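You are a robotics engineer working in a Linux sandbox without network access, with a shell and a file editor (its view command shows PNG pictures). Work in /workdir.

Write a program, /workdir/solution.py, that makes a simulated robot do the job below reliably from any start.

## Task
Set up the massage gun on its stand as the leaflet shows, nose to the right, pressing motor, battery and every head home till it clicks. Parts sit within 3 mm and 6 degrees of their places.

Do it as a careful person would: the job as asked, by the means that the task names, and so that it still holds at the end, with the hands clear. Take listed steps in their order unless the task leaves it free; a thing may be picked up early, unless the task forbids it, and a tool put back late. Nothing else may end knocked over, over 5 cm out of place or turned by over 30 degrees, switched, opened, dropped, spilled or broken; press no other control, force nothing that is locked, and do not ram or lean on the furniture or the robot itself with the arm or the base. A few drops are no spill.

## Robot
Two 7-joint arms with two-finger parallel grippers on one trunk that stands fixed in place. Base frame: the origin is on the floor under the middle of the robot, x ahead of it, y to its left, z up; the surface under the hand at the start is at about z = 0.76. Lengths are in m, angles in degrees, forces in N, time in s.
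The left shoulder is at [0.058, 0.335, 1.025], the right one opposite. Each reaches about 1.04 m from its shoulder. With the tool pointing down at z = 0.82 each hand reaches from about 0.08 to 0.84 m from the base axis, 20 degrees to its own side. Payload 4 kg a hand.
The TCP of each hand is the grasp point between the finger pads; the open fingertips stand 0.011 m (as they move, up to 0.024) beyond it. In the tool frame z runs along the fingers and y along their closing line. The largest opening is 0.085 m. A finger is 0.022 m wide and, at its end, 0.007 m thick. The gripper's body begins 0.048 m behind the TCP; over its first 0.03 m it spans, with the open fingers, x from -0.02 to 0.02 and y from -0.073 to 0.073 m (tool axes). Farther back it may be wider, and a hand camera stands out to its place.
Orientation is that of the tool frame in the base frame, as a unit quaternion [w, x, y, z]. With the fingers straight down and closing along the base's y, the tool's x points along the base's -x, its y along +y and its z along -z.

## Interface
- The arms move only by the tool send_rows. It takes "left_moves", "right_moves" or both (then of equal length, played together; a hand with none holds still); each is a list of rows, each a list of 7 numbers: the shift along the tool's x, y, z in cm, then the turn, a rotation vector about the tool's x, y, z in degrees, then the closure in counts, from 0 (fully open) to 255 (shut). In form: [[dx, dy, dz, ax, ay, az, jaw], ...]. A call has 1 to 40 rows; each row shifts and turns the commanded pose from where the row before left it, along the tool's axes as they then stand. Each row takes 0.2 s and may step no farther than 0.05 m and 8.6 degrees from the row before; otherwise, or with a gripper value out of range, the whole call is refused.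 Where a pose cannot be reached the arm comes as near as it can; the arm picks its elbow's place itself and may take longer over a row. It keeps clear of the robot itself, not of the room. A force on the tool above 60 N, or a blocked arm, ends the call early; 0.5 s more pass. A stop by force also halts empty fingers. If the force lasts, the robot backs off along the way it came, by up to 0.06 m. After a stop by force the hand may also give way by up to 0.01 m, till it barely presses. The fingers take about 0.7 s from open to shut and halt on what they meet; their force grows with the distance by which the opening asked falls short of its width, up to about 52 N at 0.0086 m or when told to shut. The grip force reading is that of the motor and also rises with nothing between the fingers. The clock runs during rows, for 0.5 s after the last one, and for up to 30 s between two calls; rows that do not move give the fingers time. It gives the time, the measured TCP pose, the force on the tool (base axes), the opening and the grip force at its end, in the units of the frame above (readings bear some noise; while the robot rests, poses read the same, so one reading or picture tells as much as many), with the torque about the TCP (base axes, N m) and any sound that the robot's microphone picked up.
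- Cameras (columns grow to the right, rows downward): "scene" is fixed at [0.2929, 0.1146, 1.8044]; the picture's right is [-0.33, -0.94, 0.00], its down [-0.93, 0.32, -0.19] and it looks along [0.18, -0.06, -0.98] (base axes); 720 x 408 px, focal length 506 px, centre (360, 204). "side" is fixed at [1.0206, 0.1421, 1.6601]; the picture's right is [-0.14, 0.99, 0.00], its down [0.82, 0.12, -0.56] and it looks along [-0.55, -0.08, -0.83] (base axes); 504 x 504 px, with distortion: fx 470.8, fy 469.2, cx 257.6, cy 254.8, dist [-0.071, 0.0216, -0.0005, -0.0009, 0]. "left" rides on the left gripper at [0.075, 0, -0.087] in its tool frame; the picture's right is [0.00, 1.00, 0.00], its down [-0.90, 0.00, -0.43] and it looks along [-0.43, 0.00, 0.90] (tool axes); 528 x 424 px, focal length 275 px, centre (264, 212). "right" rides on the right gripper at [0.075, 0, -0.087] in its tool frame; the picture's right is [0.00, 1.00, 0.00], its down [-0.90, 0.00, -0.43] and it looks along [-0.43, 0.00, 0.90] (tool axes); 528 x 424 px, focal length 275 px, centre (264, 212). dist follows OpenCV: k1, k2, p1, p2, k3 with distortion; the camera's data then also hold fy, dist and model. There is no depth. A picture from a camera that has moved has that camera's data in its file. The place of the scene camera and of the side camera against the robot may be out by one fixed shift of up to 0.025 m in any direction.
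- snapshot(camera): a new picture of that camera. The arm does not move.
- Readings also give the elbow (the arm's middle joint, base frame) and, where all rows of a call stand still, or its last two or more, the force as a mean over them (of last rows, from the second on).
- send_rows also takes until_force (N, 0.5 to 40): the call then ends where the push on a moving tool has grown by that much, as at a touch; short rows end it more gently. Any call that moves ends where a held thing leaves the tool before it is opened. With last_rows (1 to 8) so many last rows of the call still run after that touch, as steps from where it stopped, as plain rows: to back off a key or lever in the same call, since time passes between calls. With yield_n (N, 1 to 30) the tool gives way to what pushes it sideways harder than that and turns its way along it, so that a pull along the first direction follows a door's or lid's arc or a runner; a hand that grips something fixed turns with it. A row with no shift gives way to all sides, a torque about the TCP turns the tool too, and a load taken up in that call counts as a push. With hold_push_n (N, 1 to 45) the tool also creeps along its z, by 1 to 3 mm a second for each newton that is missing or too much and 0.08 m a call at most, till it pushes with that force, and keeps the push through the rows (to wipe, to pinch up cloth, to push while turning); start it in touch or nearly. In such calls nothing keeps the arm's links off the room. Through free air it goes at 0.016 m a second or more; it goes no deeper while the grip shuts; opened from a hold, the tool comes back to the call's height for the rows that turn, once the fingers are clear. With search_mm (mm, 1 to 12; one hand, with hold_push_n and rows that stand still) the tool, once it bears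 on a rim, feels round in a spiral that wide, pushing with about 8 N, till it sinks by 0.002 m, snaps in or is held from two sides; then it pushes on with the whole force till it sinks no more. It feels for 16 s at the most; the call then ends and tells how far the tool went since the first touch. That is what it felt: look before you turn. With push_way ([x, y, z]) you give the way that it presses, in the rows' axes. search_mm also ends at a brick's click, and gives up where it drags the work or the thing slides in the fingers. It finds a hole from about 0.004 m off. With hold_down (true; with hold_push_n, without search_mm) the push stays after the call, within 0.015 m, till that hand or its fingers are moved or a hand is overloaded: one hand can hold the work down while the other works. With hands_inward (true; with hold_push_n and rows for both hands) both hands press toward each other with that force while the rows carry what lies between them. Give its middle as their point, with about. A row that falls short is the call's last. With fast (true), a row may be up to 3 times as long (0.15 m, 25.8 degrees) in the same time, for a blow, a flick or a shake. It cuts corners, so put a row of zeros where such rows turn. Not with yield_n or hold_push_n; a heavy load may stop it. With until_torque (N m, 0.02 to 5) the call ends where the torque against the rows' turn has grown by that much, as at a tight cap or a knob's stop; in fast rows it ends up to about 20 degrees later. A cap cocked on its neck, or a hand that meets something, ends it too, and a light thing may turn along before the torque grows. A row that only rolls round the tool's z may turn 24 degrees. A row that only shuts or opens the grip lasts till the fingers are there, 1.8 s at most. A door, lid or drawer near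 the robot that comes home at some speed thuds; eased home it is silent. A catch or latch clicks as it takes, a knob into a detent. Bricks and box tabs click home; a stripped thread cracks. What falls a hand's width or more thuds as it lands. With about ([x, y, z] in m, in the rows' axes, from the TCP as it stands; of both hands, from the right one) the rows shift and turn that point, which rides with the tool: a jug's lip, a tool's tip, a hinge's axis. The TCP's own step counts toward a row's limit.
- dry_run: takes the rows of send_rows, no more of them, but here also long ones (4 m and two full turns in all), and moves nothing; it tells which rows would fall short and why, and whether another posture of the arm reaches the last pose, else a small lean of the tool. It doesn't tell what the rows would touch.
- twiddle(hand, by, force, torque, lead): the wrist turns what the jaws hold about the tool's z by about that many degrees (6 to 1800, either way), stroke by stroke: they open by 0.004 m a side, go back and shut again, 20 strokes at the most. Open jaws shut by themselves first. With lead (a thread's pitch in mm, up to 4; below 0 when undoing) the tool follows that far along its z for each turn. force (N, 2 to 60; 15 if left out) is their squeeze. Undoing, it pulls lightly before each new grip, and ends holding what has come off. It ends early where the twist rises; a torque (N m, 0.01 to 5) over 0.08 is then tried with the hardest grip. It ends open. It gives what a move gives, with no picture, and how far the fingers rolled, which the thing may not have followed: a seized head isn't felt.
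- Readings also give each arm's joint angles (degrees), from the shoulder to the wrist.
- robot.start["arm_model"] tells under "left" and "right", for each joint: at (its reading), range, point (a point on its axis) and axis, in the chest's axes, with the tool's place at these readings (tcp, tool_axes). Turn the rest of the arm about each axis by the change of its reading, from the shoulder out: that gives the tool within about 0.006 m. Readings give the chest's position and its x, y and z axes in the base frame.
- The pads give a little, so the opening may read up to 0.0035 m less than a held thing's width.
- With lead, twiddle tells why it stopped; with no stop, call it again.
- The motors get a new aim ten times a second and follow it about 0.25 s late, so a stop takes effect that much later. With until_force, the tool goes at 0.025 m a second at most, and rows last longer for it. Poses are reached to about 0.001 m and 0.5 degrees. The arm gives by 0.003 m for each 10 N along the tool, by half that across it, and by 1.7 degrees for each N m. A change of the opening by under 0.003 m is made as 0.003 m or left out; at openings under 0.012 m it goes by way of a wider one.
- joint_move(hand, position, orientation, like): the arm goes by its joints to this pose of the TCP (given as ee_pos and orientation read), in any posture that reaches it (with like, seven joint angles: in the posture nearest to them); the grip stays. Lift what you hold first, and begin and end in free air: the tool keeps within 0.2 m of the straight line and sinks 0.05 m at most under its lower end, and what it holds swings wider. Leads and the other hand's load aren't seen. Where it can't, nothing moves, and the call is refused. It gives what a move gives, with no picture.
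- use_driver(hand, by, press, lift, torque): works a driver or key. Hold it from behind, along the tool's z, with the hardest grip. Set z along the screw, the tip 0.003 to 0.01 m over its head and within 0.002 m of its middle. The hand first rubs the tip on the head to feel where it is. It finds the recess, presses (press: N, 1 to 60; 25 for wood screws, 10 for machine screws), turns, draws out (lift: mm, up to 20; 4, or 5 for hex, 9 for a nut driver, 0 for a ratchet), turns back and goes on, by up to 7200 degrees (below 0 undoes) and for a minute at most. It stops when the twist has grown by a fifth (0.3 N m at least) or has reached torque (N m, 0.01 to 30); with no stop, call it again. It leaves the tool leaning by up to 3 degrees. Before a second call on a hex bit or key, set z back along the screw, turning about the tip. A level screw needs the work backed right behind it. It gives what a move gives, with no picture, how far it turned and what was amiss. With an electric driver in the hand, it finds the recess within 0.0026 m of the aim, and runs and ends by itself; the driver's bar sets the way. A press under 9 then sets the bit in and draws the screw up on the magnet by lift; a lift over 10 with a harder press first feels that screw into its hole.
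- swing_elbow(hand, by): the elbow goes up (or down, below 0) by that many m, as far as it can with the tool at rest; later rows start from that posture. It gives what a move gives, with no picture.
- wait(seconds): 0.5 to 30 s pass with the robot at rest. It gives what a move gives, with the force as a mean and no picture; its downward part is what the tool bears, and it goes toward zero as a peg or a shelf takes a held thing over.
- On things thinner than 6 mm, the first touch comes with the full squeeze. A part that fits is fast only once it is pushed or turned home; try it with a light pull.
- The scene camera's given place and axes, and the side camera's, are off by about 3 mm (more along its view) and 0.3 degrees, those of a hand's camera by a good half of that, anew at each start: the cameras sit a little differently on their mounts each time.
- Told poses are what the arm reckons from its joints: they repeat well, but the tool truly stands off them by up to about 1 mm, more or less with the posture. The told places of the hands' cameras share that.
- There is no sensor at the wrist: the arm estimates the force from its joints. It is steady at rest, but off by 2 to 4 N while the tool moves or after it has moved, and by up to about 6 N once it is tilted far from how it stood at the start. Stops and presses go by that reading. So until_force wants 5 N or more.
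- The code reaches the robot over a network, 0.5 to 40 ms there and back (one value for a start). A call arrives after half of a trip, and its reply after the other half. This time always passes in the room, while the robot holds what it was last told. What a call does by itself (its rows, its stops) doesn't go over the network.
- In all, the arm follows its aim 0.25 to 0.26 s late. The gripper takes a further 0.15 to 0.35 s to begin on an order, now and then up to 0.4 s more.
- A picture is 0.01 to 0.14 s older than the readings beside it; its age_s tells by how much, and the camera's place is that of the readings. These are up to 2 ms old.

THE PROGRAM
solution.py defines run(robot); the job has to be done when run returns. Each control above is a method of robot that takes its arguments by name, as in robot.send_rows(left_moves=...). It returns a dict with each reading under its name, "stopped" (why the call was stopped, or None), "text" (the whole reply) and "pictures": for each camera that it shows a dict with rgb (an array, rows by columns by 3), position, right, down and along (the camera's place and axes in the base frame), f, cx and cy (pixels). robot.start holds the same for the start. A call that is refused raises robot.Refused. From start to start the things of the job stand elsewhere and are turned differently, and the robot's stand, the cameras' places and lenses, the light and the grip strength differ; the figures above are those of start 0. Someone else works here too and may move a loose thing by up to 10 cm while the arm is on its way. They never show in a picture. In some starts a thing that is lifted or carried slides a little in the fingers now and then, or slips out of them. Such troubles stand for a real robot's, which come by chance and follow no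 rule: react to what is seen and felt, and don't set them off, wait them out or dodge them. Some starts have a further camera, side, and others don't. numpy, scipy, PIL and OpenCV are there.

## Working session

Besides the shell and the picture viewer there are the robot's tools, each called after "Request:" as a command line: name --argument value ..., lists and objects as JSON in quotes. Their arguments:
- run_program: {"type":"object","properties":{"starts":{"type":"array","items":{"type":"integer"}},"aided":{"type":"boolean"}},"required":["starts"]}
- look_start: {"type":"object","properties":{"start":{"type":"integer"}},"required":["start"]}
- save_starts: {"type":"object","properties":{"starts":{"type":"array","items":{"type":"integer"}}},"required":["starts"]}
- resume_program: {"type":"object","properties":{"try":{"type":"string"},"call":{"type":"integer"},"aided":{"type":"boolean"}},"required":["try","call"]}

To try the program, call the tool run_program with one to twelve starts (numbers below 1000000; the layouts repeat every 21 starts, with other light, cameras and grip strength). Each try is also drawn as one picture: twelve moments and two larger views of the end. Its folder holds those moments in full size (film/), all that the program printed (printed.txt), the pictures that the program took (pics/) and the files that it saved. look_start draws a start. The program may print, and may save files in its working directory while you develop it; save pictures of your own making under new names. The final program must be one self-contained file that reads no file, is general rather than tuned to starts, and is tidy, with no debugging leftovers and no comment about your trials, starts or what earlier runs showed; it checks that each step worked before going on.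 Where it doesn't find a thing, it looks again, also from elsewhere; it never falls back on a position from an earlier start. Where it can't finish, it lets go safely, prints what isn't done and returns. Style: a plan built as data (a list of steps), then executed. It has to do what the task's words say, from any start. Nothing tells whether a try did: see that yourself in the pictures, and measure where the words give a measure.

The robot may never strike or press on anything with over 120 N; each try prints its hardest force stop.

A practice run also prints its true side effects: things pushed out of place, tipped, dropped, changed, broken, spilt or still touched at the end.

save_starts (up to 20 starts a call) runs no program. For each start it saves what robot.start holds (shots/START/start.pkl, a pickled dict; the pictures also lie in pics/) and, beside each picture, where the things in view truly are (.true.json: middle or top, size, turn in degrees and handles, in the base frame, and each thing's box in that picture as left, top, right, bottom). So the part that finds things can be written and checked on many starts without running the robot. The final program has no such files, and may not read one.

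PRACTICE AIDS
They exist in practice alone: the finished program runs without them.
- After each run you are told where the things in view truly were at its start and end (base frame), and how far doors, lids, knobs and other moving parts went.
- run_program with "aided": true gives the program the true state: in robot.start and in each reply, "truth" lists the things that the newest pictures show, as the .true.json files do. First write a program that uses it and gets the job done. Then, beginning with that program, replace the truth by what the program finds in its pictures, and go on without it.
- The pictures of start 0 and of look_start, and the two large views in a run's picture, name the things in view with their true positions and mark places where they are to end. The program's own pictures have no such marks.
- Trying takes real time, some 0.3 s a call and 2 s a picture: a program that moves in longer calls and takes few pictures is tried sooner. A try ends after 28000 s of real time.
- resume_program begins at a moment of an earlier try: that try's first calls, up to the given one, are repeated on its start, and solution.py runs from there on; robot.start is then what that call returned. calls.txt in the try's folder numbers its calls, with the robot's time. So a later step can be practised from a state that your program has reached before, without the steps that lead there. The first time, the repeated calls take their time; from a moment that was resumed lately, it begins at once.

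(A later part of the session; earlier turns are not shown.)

```bash
cd /workdir && cat src/c_vision.py
```

```text
# ---------------------------------------------------------------- seeing

# Each paint's hue and its spread in degrees, then its ranges of saturation and of value.
PAINTS = {
    "blue": (218, 16, 0.37, 2, 0.18, 2), "red": (1, 11, 0.38, 2, 0.18, 2),
    "green": (140, 22, 0.3, 2, 0.13, 2), "yellow": (49, 12, 0.45, 2, 0.25, 2),
    "orange": (23, 9, 0.56, 2, 0.25, 2), "teal": (181, 17, 0.3, 2, 0.13, 2),
    "wood": (36, 18, 0.15, 0.7, 0.16, 2),
    "cream": (0, 200, -1, 0.36, 0.33, 2), "white": (0, 200, -1, 0.17, 0.42, 2),
    "silver": (0, 200, -1, 0.2, 0.24, 2), "grey": (0, 200, -1, 0.2, 0.1, 0.8),
    "steel": (0, 200, -1, 0.27, 0.06, 2), "black": (0, 200, -1, 0.4, -1, 0.37),
}
DULL = ("black", "grey", "silver", "steel")
BRIGHT = ("white", "silver", "steel", "cream")
LOOK_ALIKES = {"white": BRIGHT, "silver": BRIGHT, "cream": BRIGHT + ("grey", "wood")}
STAND_TINT = (0.95, 0.99, 1.06)
SLACK = 0.13


def likeness(rgb, paint, slack=0.0):
    """How well, from 0 to 1, colours go with a paint; slack allows for glare and shade."""
    hue, saturation, value = np.moveaxis(cv2.cvtColor(np.ascontiguousarray(rgb), cv2.COLOR_RGB2HSV), -1, 0)
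    middle, spread, dullest, fullest, darkest, brightest = PAINTS[paint]
    margins = [(spread - np.abs((hue - middle + 180) % 360 - 180)) / 10,
               (saturation - dullest) / 0.14, (fullest - saturation * np.minimum(1, value / 0.2)) / 0.14,
               (value - darkest * (1 - 2.5 * slack)) / 0.12, (brightest + slack - value) / 0.16]
    if paint == "cream":
        margins.append(((rgb[..., :2].mean(-1) - rgb[..., 2]) / (value + 0.01) + 0.035) / 0.04)
    return np.clip(0.5 + np.min(margins, axis=0), 0, 1)


class Lens:
    """What has been learnt about a hand's camera: how it sits and its colour cast."""

    def __init__(self):
        self.mount = np.eye(4)
        self.gains = np.ones(3, np.float32)


class View:
    """A picture, the pose of its camera and the parts of the robot that may be in it."""

    def __init__(self, picture, lens, robot_parts):
        axes = np.column_stack([picture["right"], picture["down"], picture["along"]])
        self.told = pose_of(Rotation.from_matrix(axes).as_matrix(), picture["position"])
        self.lens, self.robot_parts = lens, robot_parts
        self.error = np.eye(4)
        self.rgb = np.asarray(picture["rgb"], np.float32) / 255
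        self.size = np.array(self.rgb.shape[1::-1])
        self.focal = picture["f"]
        self.middle = np.array([picture["cx"], picture["cy"]]) - 0.5

    @property
    def pose(self):
        return self.told @ self.lens.mount @ self.error

    @property
    def eye(self):
        return self.pose[:3, 3]

    def as_told(self, pose):
        """A pose as the arm that carries this camera reckons it."""
        return self.told @ self.lens.mount @ inverse(self.pose) @ pose

    def project(self, points):
        local = moved(inverse(self.pose), points)
        return local[..., :2] / np.maximum(local[..., 2:], 1e-3) * self.focal + self.middle

    def inside(self, pixels, border=3):
        return ((pixels > border) & (pixels < self.size - 1 - border)).all(-1)

    def rays(self, pixels):
        return unit(np.c_[(pixels - self.middle) / self.focal, np.ones(len(pixels))]) @ self.pose[:3, :3].T

    def colours(self, pixels):
        pixels = np.clip(pixels, -9, 9999).astype(np.float32)
        return cv2.remap(self.rgb, pixels, None, cv2.INTER_LINEAR, borderMode=cv2.BORDER_REPLICATE) * self.lens.gains

    def mask(self, solids, pose, grow=0):
        """Where in the picture some pieces lie."""
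        mask = np.zeros(self.rgb.shape[:2], np.uint8)
        for solid in solids:
            points = moved(pose, solid.points)
            points = points[(points - self.eye) @ self.pose[:3, 2] > 0.02]
            if len(points) > 2:
                cv2.fillConvexPoly(mask, cv2.convexHull(self.project(points).round().astype(np.int32)), 1)
        return cv2.dilate(mask, np.ones((2 * grow + 1,) * 2, np.uint8)) > 0

    def overhead(self, image, points):
        """An image that goes with the picture, read at a grid of points; NaN where they are unseen."""
        image = image.astype(np.float32)
        for body in self.robot_parts:
            image[self.mask(body.solids, body.pose, 3)] = np.nan
        pixels = np.clip(self.project(points), -9, 9999).astype(np.float32)
        return cv2.remap(image, pixels, None, cv2.INTER_LINEAR, borderValue=(np.nan,) * 3)


def first_hits(bodies, eye, rays):
    """For each ray: how far off the first piece is, and that piece."""
    depths, pieces = [np.full((1, len(rays)), 9.0)], [None]
    for body in bodies:
        towards = body.centre() - eye
        if (towards @ towards - (rays @ towards) ** 2).min() < np.sum((body.high - body.middle) ** 2):
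            depths.append(body.entries(eye, rays))
            pieces += body.solids
    depths = np.vstack(depths)
    return depths.min(0), np.array(pieces)[depths.argmin(0)]


def outline(body, view, others):
    """Points on the visible borders of a body's paints: places, normals in the picture, paints."""
    points, normals, owners = [], [], []
    for solid in body.solids:
        corners = moved(body.pose, solid.points)
        if solid.paint is None or ((corners - view.eye) @ view.pose[:3, 2]).min() < 0.01:
            continue
        pixels = view.project(corners)
        ring = cv2.convexHull(pixels.astype(np.float32), returnPoints=False)[:, 0]
        edges = np.roll(pixels[ring], -1, 0) - pixels[ring]
        lengths = np.linalg.norm(edges, axis=1) + 1e-9
        count = int(np.clip(lengths.sum() / 3, 10, 70))
        marks = np.interp((np.arange(count) + 0.5) / count * lengths.sum(),
                          np.r_[0, np.cumsum(lengths)], np.arange(len(ring) + 1))
        edge, share = marks.astype(int), (marks % 1)[:, None]
        points.append(corners[ring[edge]] * (1 - share) + corners[np.roll(ring, -1)[edge]] * share)
        normals.append(edges[edge][:, ::-1] * [1, -1] / lengths[edge, None])
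        owners += [solid] * count
    if not owners:
        return np.zeros((0, 3)), np.zeros((0, 2)), np.array([])
    points, normals, owners = np.vstack(points), np.vstack(normals), np.array(owners)
    pixels, count = view.project(points), len(points)
    rays = view.rays(np.vstack([pixels - 0.8 * normals, pixels + 1.5 * normals]))
    own_depths, own = first_hits([body], view.eye, rays)
    depths, _ = first_hits([b for b in others + view.robot_parts if b.name != body.name], view.eye, rays)
    paints = np.array([solid.paint for solid in owners])
    beyond = np.array([solid and solid.paint for solid in own[count:]])
    in_front = own_depths[:count] < np.minimum(depths[:count], depths[count:]) + 0.003
    keep = view.inside(pixels) & (own[:count] == owners) & (beyond != paints) & in_front
    return points[keep], normals[keep], paints[keep]


Edges = namedtuple("Edges", "points normals offsets weights evidence")


def find_edges(body, view, others, reach):
    """Where the picture shows a body's outline, searched for up to `reach` m to both sides of it."""
    points, normals, paints = outline(body, view, others)
    if not len(points):
        return Edges(points, normals, *np.zeros((3, 0)))
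    scale = view.focal / np.linalg.norm(points - view.eye, axis=1)
    spread = np.maximum(1.3, reach * scale / 2)[:, None]
    half = int(min(40, 2 * spread.max())) + 5
    steps = np.arange(-half, half + 1.0)
    lines = view.project(points)[:, None] + steps[:, None] * normals[:, None]
    tangents = (normals[:, ::-1] * [1, -1])[:, None]
    colours = (view.colours(lines - 0.8 * tangents) + view.colours(lines + 0.8 * tangents)) / 2
    match, loose_match = np.zeros((2, *colours.shape[:2]), np.float32)
    for paint in set(paints):
        match[paints == paint] = likeness(colours[paints == paint], paint)
        loose_match[paints == paint] = likeness(colours[paints == paint], paint, SLACK)
    within = (np.roll(loose_match, 2, 1) + np.roll(loose_match, 3, 1)) / 2
    without = (np.roll(match, -2, 1) + np.roll(match, -3, 1)) / 2
    slope = np.linalg.norm(np.roll(colours, -1, 1) - np.roll(colours, 1, 1)
                           + 0.4 * (np.roll(colours, -2, 1) - np.roll(colours, 2, 1)), axis=-1)
    before, after = np.roll(slope, 1, 1), np.roll(slope, -1, 1)
    contrast = np.linalg.norm(np.roll(colours, -2, 1) + np.roll(colours, -3, 1)
                              - np.roll(colours, 2, 1) - np.roll(colours, 3, 1), axis=-1) / 2
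    dull = np.isin(paints, DULL)[:, None]
    quality = contrast ** 2 / (contrast ** 2 + 0.1 ** 2) * within * (1 - np.where(dull, 0.6, 0.9) * without)
    quality *= (slope >= before) & (slope > after) & (np.abs(steps) < half - 2) & view.inside(lines, 1)
    score = quality * np.exp(-0.5 * (steps / spread) ** 2)
    best = np.arange(len(points)), score.argmax(1)
    fine = (after - before)[best] / (2 * np.maximum((2 * slope - before - after)[best], 1e-6))
    evidence = score[best] - (1 - within[:, half]) - np.where(dull[:, 0], 0, (within * without)[:, half])
    return Edges(points, normals, steps[best[1]] + np.clip(fine, -0.5, 0.5), np.sqrt(score * quality)[best], evidence)


def leeway(millimetres, degrees):
    """How far a pose may be out, along and about its own axes."""
    return np.r_[np.broadcast_to(millimetres, 3) * MM, np.radians(np.broadcast_to(degrees, 3))]


FREE, UPRIGHT, STEADY = leeway(15, 25), leeway((15, 15, 2), (1, 1, 25)), leeway((3, 3, 0.3), (0.1, 0.1, 1))
ARM_ERROR, MOUNT_ERROR = leeway(0.6, 0.08), leeway(2, 0.2)
Fit = namedtuple("Fit", "body evidence quality")


def fit(guesses, views, others, reaches, calibrate=False):
    """Moves bodies, each given with its leeway, till their outlines lie on the pictures' edges.

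    The views may shift a little too; with `calibrate`, so may the cameras on their mounts.
    """
    bodies = [body for body, _ in guesses]
    lenses = list(dict.fromkeys(view.lens for view in views)) if calibrate else []
    scales = np.concatenate([give for _, give in guesses] + [ARM_ERROR] * len(views) + [MOUNT_ERROR] * len(lenses))
    state = np.zeros((len(scales) // 6, 6))
    first_view, first_lens = len(bodies), len(bodies) + len(views)
    for i, lens in enumerate(lenses):
        state[first_lens + i] = twist_of(lens.mount)
    for view in views:
        view.error = np.eye(4)
    for reach in reaches:
        rows, offsets, weights, tolerances, evidence = [], [], [], [], [[] for _ in bodies]
        for (b, body), (v, view) in itertools.product(enumerate(bodies), enumerate(views)):
            edges = find_edges(body, view, others + bodies[:b] + bodies[b + 1:], reach)
            local = moved(inverse(view.pose), edges.points)
            slant = -np.sum(edges.normals * local[:, :2], axis=1) / local[:, 2]
            gradient = np.c_[edges.normals, slant] * view.focal / local[:, 2:]
            own = gradient @ view.pose[:3, :3].T @ body.pose[:3, :3]
            row = np.zeros((len(local), len(state), 6))
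            row[:, b] = np.c_[own, np.cross(moved(inverse(body.pose), edges.points) - body.middle, own)]
            row[:, first_view + v] = -np.c_[gradient, np.cross(local, gradient)]
            if calibrate:
                row[:, first_lens + lenses.index(view.lens)] = row[:, first_view + v]
            rows.append(row.reshape(len(local), state.size) * scales)
            offsets.append(edges.offsets)
            weights.append(edges.weights)
            tolerances.append(np.maximum(0.5, reach * view.focal / local[:, 2] / 4))
            evidence[b] += list(edges.evidence)
        rows, offsets, weights, tolerances = map(np.concatenate, (rows, offsets, weights, tolerances))
        step = np.zeros(state.size)
        for widen in (3, 2, 1, 1):
            trust = weights / (1 + ((offsets - rows @ step) / (widen * tolerances)) ** 2) / (2 * tolerances) ** 2
            step = np.linalg.solve(rows.T * trust @ rows + np.eye(state.size),
                                   rows.T * trust @ offsets - state.ravel() / scales)
        step = (step * scales).reshape(-1, 6)
        state += step
        bodies = [body.at(body.pose @ shift(body.middle) @ twist(change) @ shift(-body.middle))
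                  for body, change in zip(bodies, step)]
        for view, error in zip(views, state[first_view:]):
            view.error = twist(error)
        for lens, mount in zip(lenses, state[first_lens:]):
            lens.mount = twist(mount)
    return [Fit(body, np.sum(found), np.sum(found) / max(len(found), 25)) for body, found in zip(bodies, evidence)]


CERTAIN, FAIR, LIKELY = 0.5, 0.3, 0.15
COARSE = (0.016, 0.012, 0.008)
FINE = (0.008, 0.005, 0.003, 0.002, 0.0015, 0.0015)


def best_fit(guesses, views, others, rounds=(COARSE, FINE), judge=lambda found: found):
    """The fit that the pictures bear out best among several guesses at one thing."""
    fits = []
    for reaches in rounds:
        fits = [(judge(fit([guess], views, others, reaches)[0]), guess[1]) for guess in guesses]
        fits.sort(key=lambda pair: -pair[0].evidence)
        guesses = [(found.body, give) for found, give in fits[:5]]
    return fits[0][0] if fits else None


CELL = 0.005
NEARBY = 0.16
GRID = np.stack(np.meshgrid(np.arange(0.35, 1.1, CELL), np.arange(-0.75, 0.8, CELL), [0.0], indexing="ij"), -1)[:, :, 0]


def paint_maps(views, paint, heights, ignore=()):
    """For each height, a map of how well the views agree on a paint; that of known bodies is left out."""
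    layers = []
    for view in views:
        image = likeness(cv2.blur(view.rgb * view.lens.gains, (2, 2)), paint)
        for body in ignore:
            image[view.mask([s for s in body.solids if s.paint in LOOK_ALIKES.get(paint, [paint])], body.pose, 1)] = 0
        points = np.concatenate([GRID + height * Z for height in heights])
        layers.append(view.overhead(image, points).reshape(len(heights), *GRID.shape[:2]))
    return (np.nansum(layers, 0) / np.maximum(np.isfinite(layers).sum(0), min(2, len(views)))).astype(np.float32)


def peaks(scores, count, spacing):
    """The layer and the place of the highest points in a stack of maps."""
    scores = scores.copy()
    for _ in range(count):
        layer, i, j = np.unravel_index(scores.argmax(), scores.shape)
        if scores[layer, i, j] < 0.05:
            return
        yield layer, GRID[i, j]
        scores[:, np.linalg.norm(GRID - GRID[i, j], axis=-1) < spacing] = 0


def search(views, body, pieces, base, headings, ignore=()):
    """Likely poses of a large upright body that stands at a known height, by the paints of some pieces."""
    size = int(np.linalg.norm(body.high[:2]) / CELL) + 8
    offsets = np.stack(np.meshgrid(*[np.arange(-size, size + 1) * CELL] * 2, [0.0], indexing="ij"), -1)[:, :, 0]
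    scores = np.zeros((len(headings), *GRID.shape[:2]), np.float32)
    for solid in pieces:
        low, high = solid.low[2], solid.high[2]
        levels = np.arange(high - min(0.01, (high - low) / 2), low, -0.06)
        for level, layer in zip(levels, paint_maps(views, solid.paint, base + levels, ignore)):
            for score, heading in zip(scores, headings):
                local = offsets @ turn(Z, heading)[:3, :3] + level * Z
                gaps = (local @ solid.normals.T + solid.offsets)[..., np.abs(solid.normals[:, 2]) < 0.9].max(-1)
                inner, outer = (gaps < 0.003) & (gaps > -0.025), (gaps > 0.003) & (gaps < 0.025)
                kernel = (inner / inner.sum() - outer / outer.sum()) / len(levels) / len(pieces)
                score += cv2.filter2D(layer, -1, kernel.astype(np.float32))
    guesses = [body.at(shift(place + base * Z) @ turn(Z, headings[i])) for i, place in peaks(scores, 12, 0.025)]
    return [guess for guess in guesses if guess.solids[0].paint == "wood" or all(
        np.linalg.norm(guess.centre() - known.centre()) > 0.18 for known in ignore)][:8]


def sightings(views, paint, heights, ignore, near, foot=0):
    """Points where the views agree on a small patch of a paint, best with black `foot` m under it."""
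    scores = np.array([cv2.GaussianBlur(layer, (0, 0), 0.006 / CELL) - cv2.GaussianBlur(layer, (0, 0), 0.022 / CELL)
                       for layer in paint_maps(views, paint, heights, ignore)])
    if foot:
        scores *= 0.3 + 0.7 * np.minimum(*(paint_maps(views, "black", heights - share * foot) for share in (0.7, 1.3)))
    if near is not None:
        scores[:, np.linalg.norm(GRID[..., :2] - near[:2], axis=-1) > NEARBY] = 0
    count = 3 if paint not in BRIGHT + DULL else 16 if foot else 6
    return [place + heights[i] * Z for i, place in peaks(scores, count, 0.03)]


def heaps(views, board):
    """Large coloured things beside the board, such as cloth, as blocks to keep off."""
    found = []
    for paint in ("red", "blue", "green"):
        patches = (paint_maps(views, paint, [TABLE_Z + 0.03])[0] > 0.55).astype(np.uint8)
        patches[board.gaps((GRID + (TABLE_Z + 0.005) * Z).reshape(-1, 3), 0.01).reshape(patches.shape) < 0] = 0
        count, labels = cv2.connectedComponents(cv2.morphologyEx(patches, cv2.MORPH_OPEN, np.ones((3, 3))))
        for cells in (GRID[labels == label] / MM for label in range(1, count)):
            if len(cells) * CELL ** 2 > 0.006:
                middle = cells.mean(0)
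                points = np.vstack([cells, cells + 70 * Z, middle + 0.7 * (cells - middle) + 115 * Z])
                found.append(Body(f"heap {len(found)}", [Solid(points)], shift(TABLE_Z * Z)))
    return found


def balance(views, stand):
    """Sets each camera's colour gains by the grey of the stand."""
    spots = moved(stand.pose, [(x * MM, 0, STAND_HEIGHT * MM) for x in range(-140, 141, 10)])
    for lens in {view.lens for view in views}:
        lens.gains = np.ones(3, np.float32)
        greys = np.vstack([view.overhead(view.rgb, spots[None])[0] for view in views if view.lens is lens])
        greys = greys[(greys.max(1) < 0.9) & (greys.min(1) > 0.1)]
        if len(greys) > 10:
            lens.gains = np.float32(STAND_TINT / np.median(greys / greys.mean(1, keepdims=True), axis=0))


def ground(point, known):
    """The spot on the table, the board or the stand that lies under a point."""
    floors = [body for body in known if body.name in ("board", "stand")]
    depth = first_hits(floors, point, -Z[None])[0][0]
    return point - min(depth, point[2] - TABLE_Z) * Z


def seats_of(name, board):
    """Where a part may stand in the board's holders."""
    seats = {"motor": [(*PEG, 26)], "battery": [], "handle": []}.get(name, [(x, y, 20) for x, y in HOLDERS])
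    return [board.pose @ shift(np.array(seat) * MM) for seat in seats]


def misfit(part, known, seats):
    """By how much a part floats over what is known or sinks into it."""
    if any(np.linalg.norm(part.pose[:3, 3] - seat[:3, 3]) < 0.008 for seat in seats) and part.pose[2, 2] > 0.97:
        return 0.0
    points = moved(part.pose, part.corners)
    return abs(min(clearance(known, points), points[:, 2].min() - TABLE_Z))


def locate(part, views, known, near=None):
    """The best fit of a part: tried where it was, in the holders, and wherever its paint shows."""
    kind = PARTS[part.name]
    patch = np.array(kind.patch) * MM
    seats = seats_of(part.name, next(body for body in known if body.name == "board"))
    standing = [turn(Z, angle) for angle in range(0, kind.symmetry or 1, 45)]

    def as_before():
        return [] if part.pose is None else [(part.pose, FREE)]

    def in_holders():
        return [(seat @ attitude, UPRIGHT) for seat in seats for attitude in standing]

    def standing_free():
        foot = 0 if seats else patch[2] - part.solids[0].centre[2]
        points = sightings(views, kind.paint, TABLE_Z + patch[2] + np.arange(0, 0.05, 0.007), known, near, foot)
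        feet = [point - patch[2] * Z for point in points] + [ground(point, known) for point in points if foot]
        return [(shift(point) @ attitude, UPRIGHT if i >= len(points) else FREE)
                for i, point in enumerate(feet) for attitude in standing]

    def fallen_over(attitudes=kind.rests, count=None):
        points = sightings(views, kind.paint, TABLE_Z + np.arange(0.012, 0.085, 0.009), known, near)
        return [(shift(point) @ turn(Z, heading) @ attitude @ shift(-patch), FREE)
                for point in points[:count] for heading in range(0, 360, 30) for attitude in attitudes]

    def leaning():
        return fallen_over([turn(X, tilt) @ spun for tilt in (50, 90, 125) for spun in standing[::2]], 1)

    def judge(found):
        doubt = np.clip((misfit(found.body, known, seats) - 0.004) / 0.008, 0, 1)
        return Fit(found.body, *(value - doubt * abs(value) for value in found[1:]))

    best = None
    for stage in (as_before, in_holders, standing_free, fallen_over, leaning):
        guesses = [(part.at(pose), give) for pose, give in stage()]
        guesses = [(guess, give) for guess, give in guesses if clearance(known, guess.centre()[None]) > 0
                   and (near is None or np.linalg.norm(guess.centre() - near) < NEARBY)]
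        found = best_fit(guesses, views, known, judge=judge)
        if found and (best is None or found.evidence > best.evidence):
            best = found
        if best and best.quality > (CERTAIN if stage not in (as_before, in_holders) or kind.paint not in DULL else FAIR):
            break
    return best
```

```bash
cd /workdir && cat src/d_rig.py src/e_grasp.py
```

```text
# ---------------------------------------------------------------- moving

ARM_RADIUS = 0.06
FIXTURES = [
    Body("table", [block((330, 1500), (-1500, 1500), (-100, 0))], shift([0, 0, TABLE_Z])),
    Body("trunk", [block((-200, 190), (-480, 480), (500, 770)), block((-120, 30), (-70, 70), (700, 1900))],
         np.eye(4)),
]


def other(side):
    return SIDES[1 - SIDES.index(side)]


def between(start, end, shares):
    """Poses on the straight way from one pose to another."""
    step = twist_of(inverse(start) @ end)
    return np.array([start @ twist(step * share) for share in shares])


class Rig:
    """The robot, what it holds and what it knows to stand around it."""

    def __init__(self, robot):
        self.robot, self.now = robot, robot.start
        chest = np.array(self.now["chest position"])
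        self.arms = {side: Arm(self.now["arm_model"][side], chest) for side in SIDES}
        self.lenses = {side: Lens() for side in SIDES}
        self.aims = {side: self.tool(side) for side in SIDES}
        self.jaws = {side: 0 for side in SIDES}
        self.loads = {}
        self.world = {}
        self.clicks = 0
        self.random = np.random.default_rng(0)

    def tool(self, side):
        w, x, y, z = self.now[side + "_orientation"]
        return pose_of(Rotation.from_quat([x, y, z, w]).as_matrix(), self.now[side + "_ee_pos"])

    def posture(self, side):
        return np.radians(self.now[side + "_joint angles"])

    def width(self, side):
        return float(np.clip(self.now[side + "_width"], 0, WIDEST))

    def force(self, side):
        return np.array(self.now[side + "_contact_force"])

    def hand(self, side, tool=None):
        solids = hand_model(round(self.width(side) / MM))[0]
        return Body("hand", solids, self.tool(side) if tool is None else tool)

    def load(self, side):
        """The held part where it is now."""
        return self.loads[side].at(self.tool(side) @ self.loads[side].pose)

    def limb(self, side):
        """An arm with its hand and its load, as bodies."""
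        held = [self.load(side)] if side in self.loads else []
        return [self.hand(side)] + self.arms[side].links(self.posture(side)) + held

    def in_sight(self, side):
        """What a hand's camera may see of the robot: its own fingers and palm, and the other arm."""
        hand = self.hand(side)
        held = [self.load(side)] if side in self.loads else []
        return [Body("fingers", hand.solids[:7], hand.pose), *held, *self.limb(other(side))]

    def things(self, without=()):
        return FIXTURES + [body for name, body in self.world.items() if name not in without]

    def call(self, control, **arguments):
        try:
            self.now = getattr(self.robot, control)(**arguments)
        except self.robot.Refused as refusal:
            raise Trouble(f"{control} was refused: {refusal}") from refusal
        self.clicks += any(sound in self.now["text"].partition("heard")[2] for sound in ("snap", "click"))
        return self.now

    def settle(self, seconds=0.5):
        return self.call("wait", seconds=seconds)

    def picture(self, side):
        self.settle()
        return View(self.robot.snapshot(camera=side)["pictures"][side], self.lenses[side], self.in_sight(side))

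    def grip(self, side, width):
        """Drives the fingers to an opening; 0 is the hardest grip."""
        self.jaws[side] = int(np.clip(round((WIDEST - width) / WIDTH_PER_COUNT), 0, 255))
        self.call("send_rows", **{side + "_moves": [[0.0] * 6 + [self.jaws[side]]]})
        return self.width(side)

    def rows(self, side, poses):
        steps = [twist_of(inverse(a) @ b) for a, b in zip([self.aims[side], *poses], poses)]
        return [[*map(float, s[:3] * 100), *map(float, np.degrees(s[3:])), self.jaws[side]] for s in steps]

    def follow(self, paths, **options):
        """Leads one hand or both through poses; tells whether they got to the end."""
        moves = {side + "_moves": self.rows(side, poses) for side, poses in paths.items()}
        reply = self.call("send_rows", **moves, **options)
        arrived = not reply["stopped"] and "out of reach" not in reply["text"]
        for side, poses in paths.items():
            self.aims[side] = poses[-1] if arrived else self.tool(side)
        return arrived

    def slide(self, side, goal, stride=0.015, **options):
        """Moves a hand along a straight line; tells whether it got to the end."""
        step = twist_of(inverse(self.aims[side]) @ goal)
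        count = int(min(40, 1 + max(np.linalg.norm(step[:3]) / stride, np.linalg.norm(step[3:]) / 0.08)))
        return self.follow({side: between(self.aims[side], goal, np.arange(1, count + 1) / count)}, **options)

    def nudge(self, side, offset, stride=0.015, **options):
        return self.slide(side, shift(offset) @ self.aims[side], stride, **options)

    def room(self, side, postures, bodies, reach=0.02):
        """The room around an arm, its hand and its load in each of a stack of postures."""
        arm = self.arms[side]
        tools = arm.forward(postures)[0]
        room = np.minimum(hand_clearance(bodies, tools, self.width(side), reach),
                          clearance(bodies, arm.bones(postures), reach + ARM_RADIUS) - ARM_RADIUS)
        if side in self.loads:
            load = self.loads[side]
            room = np.minimum(room, clearance(bodies, moved(tools @ load.pose, load.corners[::3]), reach))
        return room

    def leg_is_clear(self, side, start, end, margin):
        count = int(np.abs(end - start).max() / 0.03) + 3
        postures = np.linspace(start, end, count)
        for sample in (postures[count // 2::5], postures):
            if self.room(side, sample, self.things()).min() < margin:
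                return False
            if self.room(side, sample, self.limb(other(side)), 0.04).min() < 2 * margin:
                return False
        return True

    def route(self, side, goal):
        """Postures by which an arm gets to a posture without touching anything, or None."""
        arm, start = self.arms[side], self.posture(side)
        ends = np.array([start, goal])
        margin = min(0.015, 0.8 * self.room(side, ends, self.things()).min(),
                     0.4 * self.room(side, ends, self.limb(other(side)), 0.04).min())

        def raised(posture, offset):
            tool = arm.forward(posture[None])[0][0]
            return arm.solve(shift(offset) @ tool, posture)

        def detours():
            yield []
            for height in (0.03, 0.06, 0.1, 0.16, 0.24):
                ups = [raised(posture, height * Z - height / 4 * X) for posture in (start, (start + goal) / 2, goal)]
                yield from ([ups[1]], [ups[0]], [ups[2]], [ups[0], ups[2]], ups)
            for _ in range(25):
                ups = [raised(posture, self.random.uniform(0.02, 0.15) * Z) for posture in ends]
                middle = (start + goal) / 2 + self.random.normal(0, 0.35, 7)
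                yield [ups[0], np.clip(middle, arm.limits[:, 0] + 0.1, arm.limits[:, 1] - 0.1), ups[1]]

        for vias in detours():
            stops = [start, *vias, goal]
            if all(stop is not None for stop in stops) and all(
                    self.leg_is_clear(side, a, b, margin) for a, b in zip(stops, stops[1:])):
                return stops
        return None

    def swing(self, side, start, end):
        """One leg of a route, in halves where the tool would sag or stray much."""
        tools = self.arms[side].forward(np.linspace(start, end, 9))[0]
        way = tools[:, :3, 3]
        stray = np.linalg.norm(way - np.linspace(way[0], way[-1], 9), axis=1).max()
        if stray > 0.12 or way[:, 2].min() < way[[0, -1], 2].min() - 0.025:
            self.swing(side, start, (start + end) / 2)
            self.swing(side, (start + end) / 2, end)
            return
        x, y, z, w = Rotation.from_matrix(tools[-1, :3, :3]).as_quat().tolist()
        reply = self.call("joint_move", hand=side, position=way[-1].tolist(), orientation=[w, x, y, z],
                          like=np.degrees(end).tolist())
        arrived = np.linalg.norm(self.tool(side)[:3, 3] - way[-1]) < 0.005 and not reply["stopped"]
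        self.aims[side] = tools[-1] if arrived else self.tool(side)
        if not arrived:
            raise Trouble(f"the {side} arm was stopped on its way: {reply['stopped']}")

    def effort(self, side, postures, start=None):
        """How far it is from a posture to others."""
        change = np.abs(postures - (self.posture(side) if start is None else start))
        return 0.25 * change.max(-1) + 0.05 * change.sum(-1)

    def reaches(self, side, tool, then=()):
        """Postures for a tool pose, easiest first, from which further poses can be reached too."""
        arm = self.arms[side]
        postures, strain = (v[0] for v in arm.postures(tool[None]))
        costs = strain + self.effort(side, postures)
        for i in np.argsort(costs)[:6]:
            posture = arm.solve(tool, postures[i]) if np.isfinite(costs[i]) else None
            if posture is not None and all(arm.solve(later, posture) is not None for later in then):
                yield posture

    def fits_beside(self, side, posture):
        return self.room(side, posture[None], self.limb(other(side)), 0.04)[0] > 0.025

    def travel(self, side, tool, then=(), clear_way=True):
        """Takes a hand to a pose through free air; the other one makes way if it has to."""
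        for posture in itertools.islice(self.reaches(side, tool, then), 3):
            fits = self.fits_beside(side, posture) and self.room(side, posture[None], self.things())[0] > 0
            stops = self.route(side, posture) if fits else None
            if stops is not None:
                for start, end in zip(stops, stops[1:]):
                    self.swing(side, start, end)
                return True
        return clear_way and self.park(other(side)) and self.travel(side, tool, then, False)

    def park(self, side):
        """Takes a hand up and out to its own side."""
        outward = Y if side == "left" else -Y
        tools = np.array([frame(direction(0, -pitch), direction(heading, 0), 0.42 * X + 0.5 * outward + 1.1 * Z)
                          for heading in range(15, 360, 30) for pitch in (90, 60)])
        postures, strain = self.arms[side].postures(tools)
        order = np.argsort((strain + self.effort(side, postures)).min(1))
        return any(self.travel(side, tools[i], clear_way=False) for i in order[:4])

    def look(self, sides, target, eyes, costs, keep_clear=(), clear_way=True):
        """A picture of a point from the handiest of some places."""
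        cameras = [frame(target - eye, np.cross(target - eye, Z + 1e-3 * X), eye) @ turn(Z, roll) @ turn(X, -10)
                   for eye in eyes for roll in range(0, 360, 30)]
        tools = np.array(cameras) @ inverse(CAMERA_MOUNT)
        options = []
        for side in sides:
            postures, strain = self.arms[side].postures(tools)
            total = np.repeat(costs, 12) + (0.5 * strain + self.effort(side, postures)).min(1)
            options += [(total[i], side, i) for i in np.flatnonzero(np.isfinite(total))]
        tries = 0
        for _, side, i in sorted(options)[:600]:
            width = self.width(side)
            if (hand_clearance(self.things(), tools[[i]], width)[0] < 0.018
                    or hand_clearance(keep_clear, tools[[i]], width, 0.04)[0] < 0.035):
                continue
            if self.travel(side, tools[i], clear_way=clear_way and tries == 0):
                return self.picture(side)
            tries += 1
            if tries == 12:
                break
        raise Trouble("there is no place to look from")


# -------------------------------------------------------- choosing a grasp

BITES = {0.014: 0.0, 0.009: 0.12, 0.005: 0.35, 0.002: 0.7}
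OPENINGS = {0.02: 0.0, 0.012: 0.25, 0.007: 0.7}
RELEASE = 0.005
BACK_OFF, SHORT_RUN_UP = 0.06, 0.035
EASY, HARD = 2.7, 5.0

Style = namedtuple("Style", "grips width cost firm")
Move = namedtuple("Move", "cost name side grip width opening run_up lift goal")


@functools.lru_cache(maxsize=None)
def styles(name):
    """The ways to hold a part. Each has the tool's pose in the part for every turn about its axis."""
    part = [Body(name, part_solids(name), np.eye(4))]
    found = []
    for spot in PARTS[name].holds:
        for tilt, bite in itertools.product(spot.tilts, BITES):
            grip = spot.pose @ turn(Y, 180 + tilt) @ shift((bite - fingertip(spot.width)) * Z)
            grips = np.array([turn(Z, angle) @ grip for angle in spot.spins])
            if hand_clearance(part, grips[:1], spot.width + 2 * MM, 0.005)[0] > 0.3 * MM:
                cost = spot.cost + BITES[bite] + 0.2 * (min(abs(tilt), 90) / 55) ** 2
                found.append(Style(grips, spot.width, cost, spot.firm))
    return sorted(found, key=lambda style: style.cost)


def backed_off(tools, up, distance=BACK_OFF):
    """Tool poses drawn back between the fingers' own way and `up`, with no sideways shift."""
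    closing = tools[..., :3, 1]
    way = up - closing * np.sum(up * closing, -1, keepdims=True) - tools[..., :3, 2]
    backed = tools.copy()
    backed[..., :3, 3] += distance * unit(way)
    return backed


def is_seated(part, bodies):
    """Whether a part reaches into a hole or over a peg, so that it only comes off along its axis."""
    return clearance(bodies, moved(part.pose, [0, 0, 0.002])[None], 0.005) < -0.005


def lift_for(part, bodies):
    """The shift that frees a part."""
    if is_seated(part, bodies):
        return BACK_OFF * part.pose[:3, 2]
    ways = np.array([Z] + [direction(azimuth, 65) for azimuth in range(0, 360, 45)])
    shares = np.array([0.012, 0.025, 0.04, 0.06])
    points = moved(part.pose, part.corners) + (ways[:, None] * shares[:, None])[:, :, None]
    room = np.minimum(clearance(bodies, points), 0.2 * shares).sum(1)
    return BACK_OFF * ways[np.argmax(room + 0.001 * ways[:, 2])]


def tightness(room, least):
    return np.where(room < least, np.inf, 1.5 * np.maximum(0, 1 - room / 0.008) ** 2)


class Planner:
    """Finds the hand and the grasp by which a part gets from where it is to a goal."""

    def __init__(self, rig, part, without=(), besides=()):
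        self.rig, self.part = rig, part
        self.bodies = rig.things((part.name, *without)) + list(besides)
        self.lift = lift_for(part, self.bodies)
        self.picks = {}

    def strains(self, *tool_stacks):
        """For each side: postures for the first poses, and the worst strain over all the nearby ones."""
        found = {}
        for side, arm in self.rig.arms.items():
            postures, strain = arm.postures(np.concatenate(tool_stacks))
            count = len(tool_stacks[0])
            found[side] = postures[:count], 0.5 * strain.reshape(len(tool_stacks), count, -1).max(0)
        return found

    def room(self, room, checks):
        """Brings each grip's room down to the least around the hand at (poses, opening) pairs."""
        room = np.array(room, float)
        for tools, width in checks:
            live = room > 0
            if live.any():
                room[live] = np.minimum(room[live], hand_clearance(self.bodies, tools[live], width, 0.01))
        return room

    def first_sieve(self, tools, width):
        """Full room for the poses that the fingers fit into and that don't point up, none for the others."""
        fits = tools[:, 2, 2] < 0.2
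        if fits.any():
            fits[fits] = clearance(self.bodies, moved(tools[fits], hand_model(round(width / MM))[1][::4]), MM) > 0
        return np.where(fits, 0.01, 0)

    def pick(self, index):
        """For one style: the openings and run-ups to come with, and each side's postures and costs."""
        if index not in self.picks:
            style = styles(self.part.name)[index]
            tools = self.part.pose @ style.grips
            above, lifted = backed_off(tools, Z), shift(self.lift) @ tools
            openings = np.minimum(style.width + np.array(list(OPENINGS)), WIDEST)
            shut = self.room(self.first_sieve(tools, style.width),
                             [(shift(share * self.lift) @ tools, style.width) for share in (0, 0.3, 0.6)])
            shut[self.room(0.01 * (shut > 0), [(lifted, style.width)]) < 0.004] = 0
            cramped = self.room(0.01 * (shut > 0), [(above, openings[0])]) < 0.004
            near = self.room(0.01 * (shut > 0) * cramped, [(backed_off(tools, Z, SHORT_RUN_UP), openings[1])])
            shut[cramped & (near < 0.004)] = 0
            costs = np.array([cost + 0.8 * cramped + tightness(self.room(shut, [
                (backed_off(tools, Z, back), opening) for back in (0, 0.012, 0.03)]), 0.0008)
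                for opening, cost in zip(openings, OPENINGS.values())])
            strains = self.strains(tools, above, lifted) if np.isfinite(costs).any() else {}
            self.picks[index] = (openings[costs.argmin(0)], np.where(cramped, SHORT_RUN_UP, BACK_OFF)), {
                side: (postures, strain + costs.min(0)[:, None] + 0.3 * self.rig.effort(side, postures))
                for side, (postures, strain) in strains.items() if np.isfinite(strain + costs.min(0)[:, None]).any()}
        return self.picks[index]

    def put(self, grips, width, goal, up, slack=0.0):
        """For each side, the postures and costs of setting the part down at the goal with some grips."""
        tools, width = shift(slack * up) @ goal @ grips, width - slack
        hover, away = shift(BACK_OFF * up) @ tools, backed_off(tools, up)
        loose = min(width + RELEASE, WIDEST)
        room = self.room(self.first_sieve(tools, width),
                         [(backed_off(tools, up, back), loose) for back in (0, 0.012, 0.03)]
                         + [(shift(rise * up) @ tools, width) for rise in (0.012, 0.03)])
        room[self.room(0.01 * (room > 0), [(hover, width), (away, loose)]) < 0.005] = 0
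        strains = self.strains(hover, tools, away) if room.max() > 0 else {}
        return {side: (postures, strain + tightness(room, 0.0003)[:, None])
                for side, (postures, strain) in strains.items()}

    def best(self, goal, up, sides=SIDES, avoid=(), firm=True):
        """The cheapest move to the goal, or to a pose that looks the same; None if there is none."""
        symmetry = PARTS[self.part.name].symmetry
        best = None
        for index, style in enumerate(styles(self.part.name)):
            if best and style.cost + 0.5 > best.cost:
                break
            (openings, run_ups), picks = self.pick(index)
            able = [side for side in sides if side in picks and (style.firm or not firm)]
            puts = self.put(style.grips, style.width, goal, up) if able else {}
            if not puts:
                continue
            count = len(style.grips)
            apart = (np.arange(count)[:, None] - np.arange(count)) * 360 / count
            mismatch = np.where(apart % symmetry == 0, 0, np.inf) if symmetry else np.zeros_like(apart)
            tools = self.part.pose @ style.grips
            for tried in avoid:
                mismatch[np.abs(tools - tried)[:, :3, :3].max((1, 2)) < 0.1] += 0.7
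            for side in able:
                (start, start_cost), (end, end_cost) = (
                    (postures[np.arange(count), costs.argmin(1)], costs.min(1))
                    for postures, costs in (picks[side], puts[side]))
                costs = (style.cost + start_cost[:, None] + end_cost + mismatch
                         + 0.5 * self.rig.effort(side, end, start[:, None]))
                i, j = np.unravel_index(costs.argmin(), costs.shape)
                if costs[i, j] < (best.cost if best else np.inf):
                    best = Move(costs[i, j], self.part.name, side, style.grips[i], style.width, openings[i],
                                run_ups[i], self.lift, goal @ style.grips[j] @ inverse(style.grips[i]))
        return best

    def setting(self, side, goal, up):
        """The handiest tool pose that sets the held part down at the goal or one alike; None if there is none."""
        grip = inverse(self.rig.loads[side].pose)
        grips = np.array([turn(Z, angle) @ grip for angle in range(0, 360, PARTS[self.part.name].symmetry or 15)])
        puts = self.put(grips, self.rig.width(side), goal, up, slack=1.5 * MM)
        if not puts:
            return None
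        postures, costs = puts[side]
        costs = (costs + 0.5 * self.rig.effort(side, postures)).min(1)
        return goal @ grips[costs.argmin()] if np.isfinite(costs.min()) else None

    def can_pick(self):
        return any(self.pick(index)[1] for index in range(len(styles(self.part.name))))

    def rests(self):
        """Poses in which the part can be left in the open, the handiest first."""
        name, board = self.part.name, self.rig.world["board"]
        floors = [body for body in self.bodies if body.name in ("board", "stand")]
        rim = np.array([0.04 * direction(azimuth, 0) for azimuth in range(0, 360, 45)])
        spots = []
        for u, v in itertools.product(range(-220, 500, 20), range(-60, 81, 20)):
            spot = ground(moved(board.pose, [u * MM, v * MM, 0.1]), floors)
            room = clearance(self.bodies[1:], spot + np.array([[[0, 0, 0.02]]]) + rim + 0.1 * Z * np.arange(2)[:, None, None],
                             0.06)
            level = all(abs(ground(spot + offset + 0.1 * Z, floors)[2] - spot[2]) < MM for offset in rim)
            if level and spot[2] < board.pose[2, 3] + 0.02 and room.min() > 0:
                spots.append((np.linalg.norm(spot - self.part.centre()) - 6 * room.sum(), *spot))
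        chosen = []
        for _, *spot in sorted(spots):
            if all(np.linalg.norm(np.subtract(spot, earlier)) > 0.1 for earlier in chosen):
                chosen.append(spot)
        upright = [np.eye(4)] if name in WELLS and self.part.pose[2, 2] > 0.9 else []
        lying = [turn(Z, heading + 90) @ PARTS[name].rests[0] for heading in (180, 225, 135, 270, 90)]
        for spot, attitude in itertools.product(chosen[:3], upright + lying):
            foot = [*moved(attitude, self.part.middle)[:2], moved(attitude, self.part.corners)[:, 2].min()]
            yield shift(np.subtract(spot, foot)) @ attitude

    def detour(self, sides, avoid):
        """The cheapest move to a rest in the open from which the part gets to its place."""
        best, feasible = None, 0
        for rest in self.rests() if self.can_pick() else []:
            first = self.best(rest, Z, SIDES, avoid, firm=False)
            if first is None or best and first.cost > best.cost:
                continue
            place = place_of(self.part.name, self.rig.world)
            second = Planner(self.rig, self.part.at(rest)).best(place, place[:3, 2], sides) if sides else first
            feasible += second is not None
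            cost = first.cost + (second.cost if second else 10)
            if best is None or cost < best.cost:
                best = first._replace(cost=cost)
            if feasible == 3 or second and second.cost < 1.2:
                break
        return best


def cheapest(moves):
    return min((move for move in moves if move), key=lambda move: move.cost, default=None)


def next_move(rig, name, sides, loose, avoid):
    """What to move next to get a part to its place, and whether that move takes it there.

    It is the part itself if need be by way of a rest in the open, or a loose one that is in the way.
    """
    part, place = rig.world[name], place_of(name, rig.world)

    def options(planner):
        direct = planner.best(place, place[:3, 2], sides, avoid)
        return direct, planner.detour(sides, avoid) if direct is None or direct.cost > EASY else None

    direct, detour = options(Planner(rig, part))
    move = cheapest([direct, detour and detour._replace(cost=detour.cost + 0.3)])
    if move is None or move.cost > HARD:
        for blocker in (rig.world[other_name] for other_name in loose if other_name != name):
            if np.linalg.norm(blocker.centre() - part.centre()) < 0.13:
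                freed = cheapest(options(Planner(rig, part, [blocker.name])))
                aside = freed and Planner(rig, blocker).detour((), avoid)
                move = cheapest([move, aside and aside._replace(cost=aside.cost + freed.cost)])
    return move, move is not None and move is direct
```

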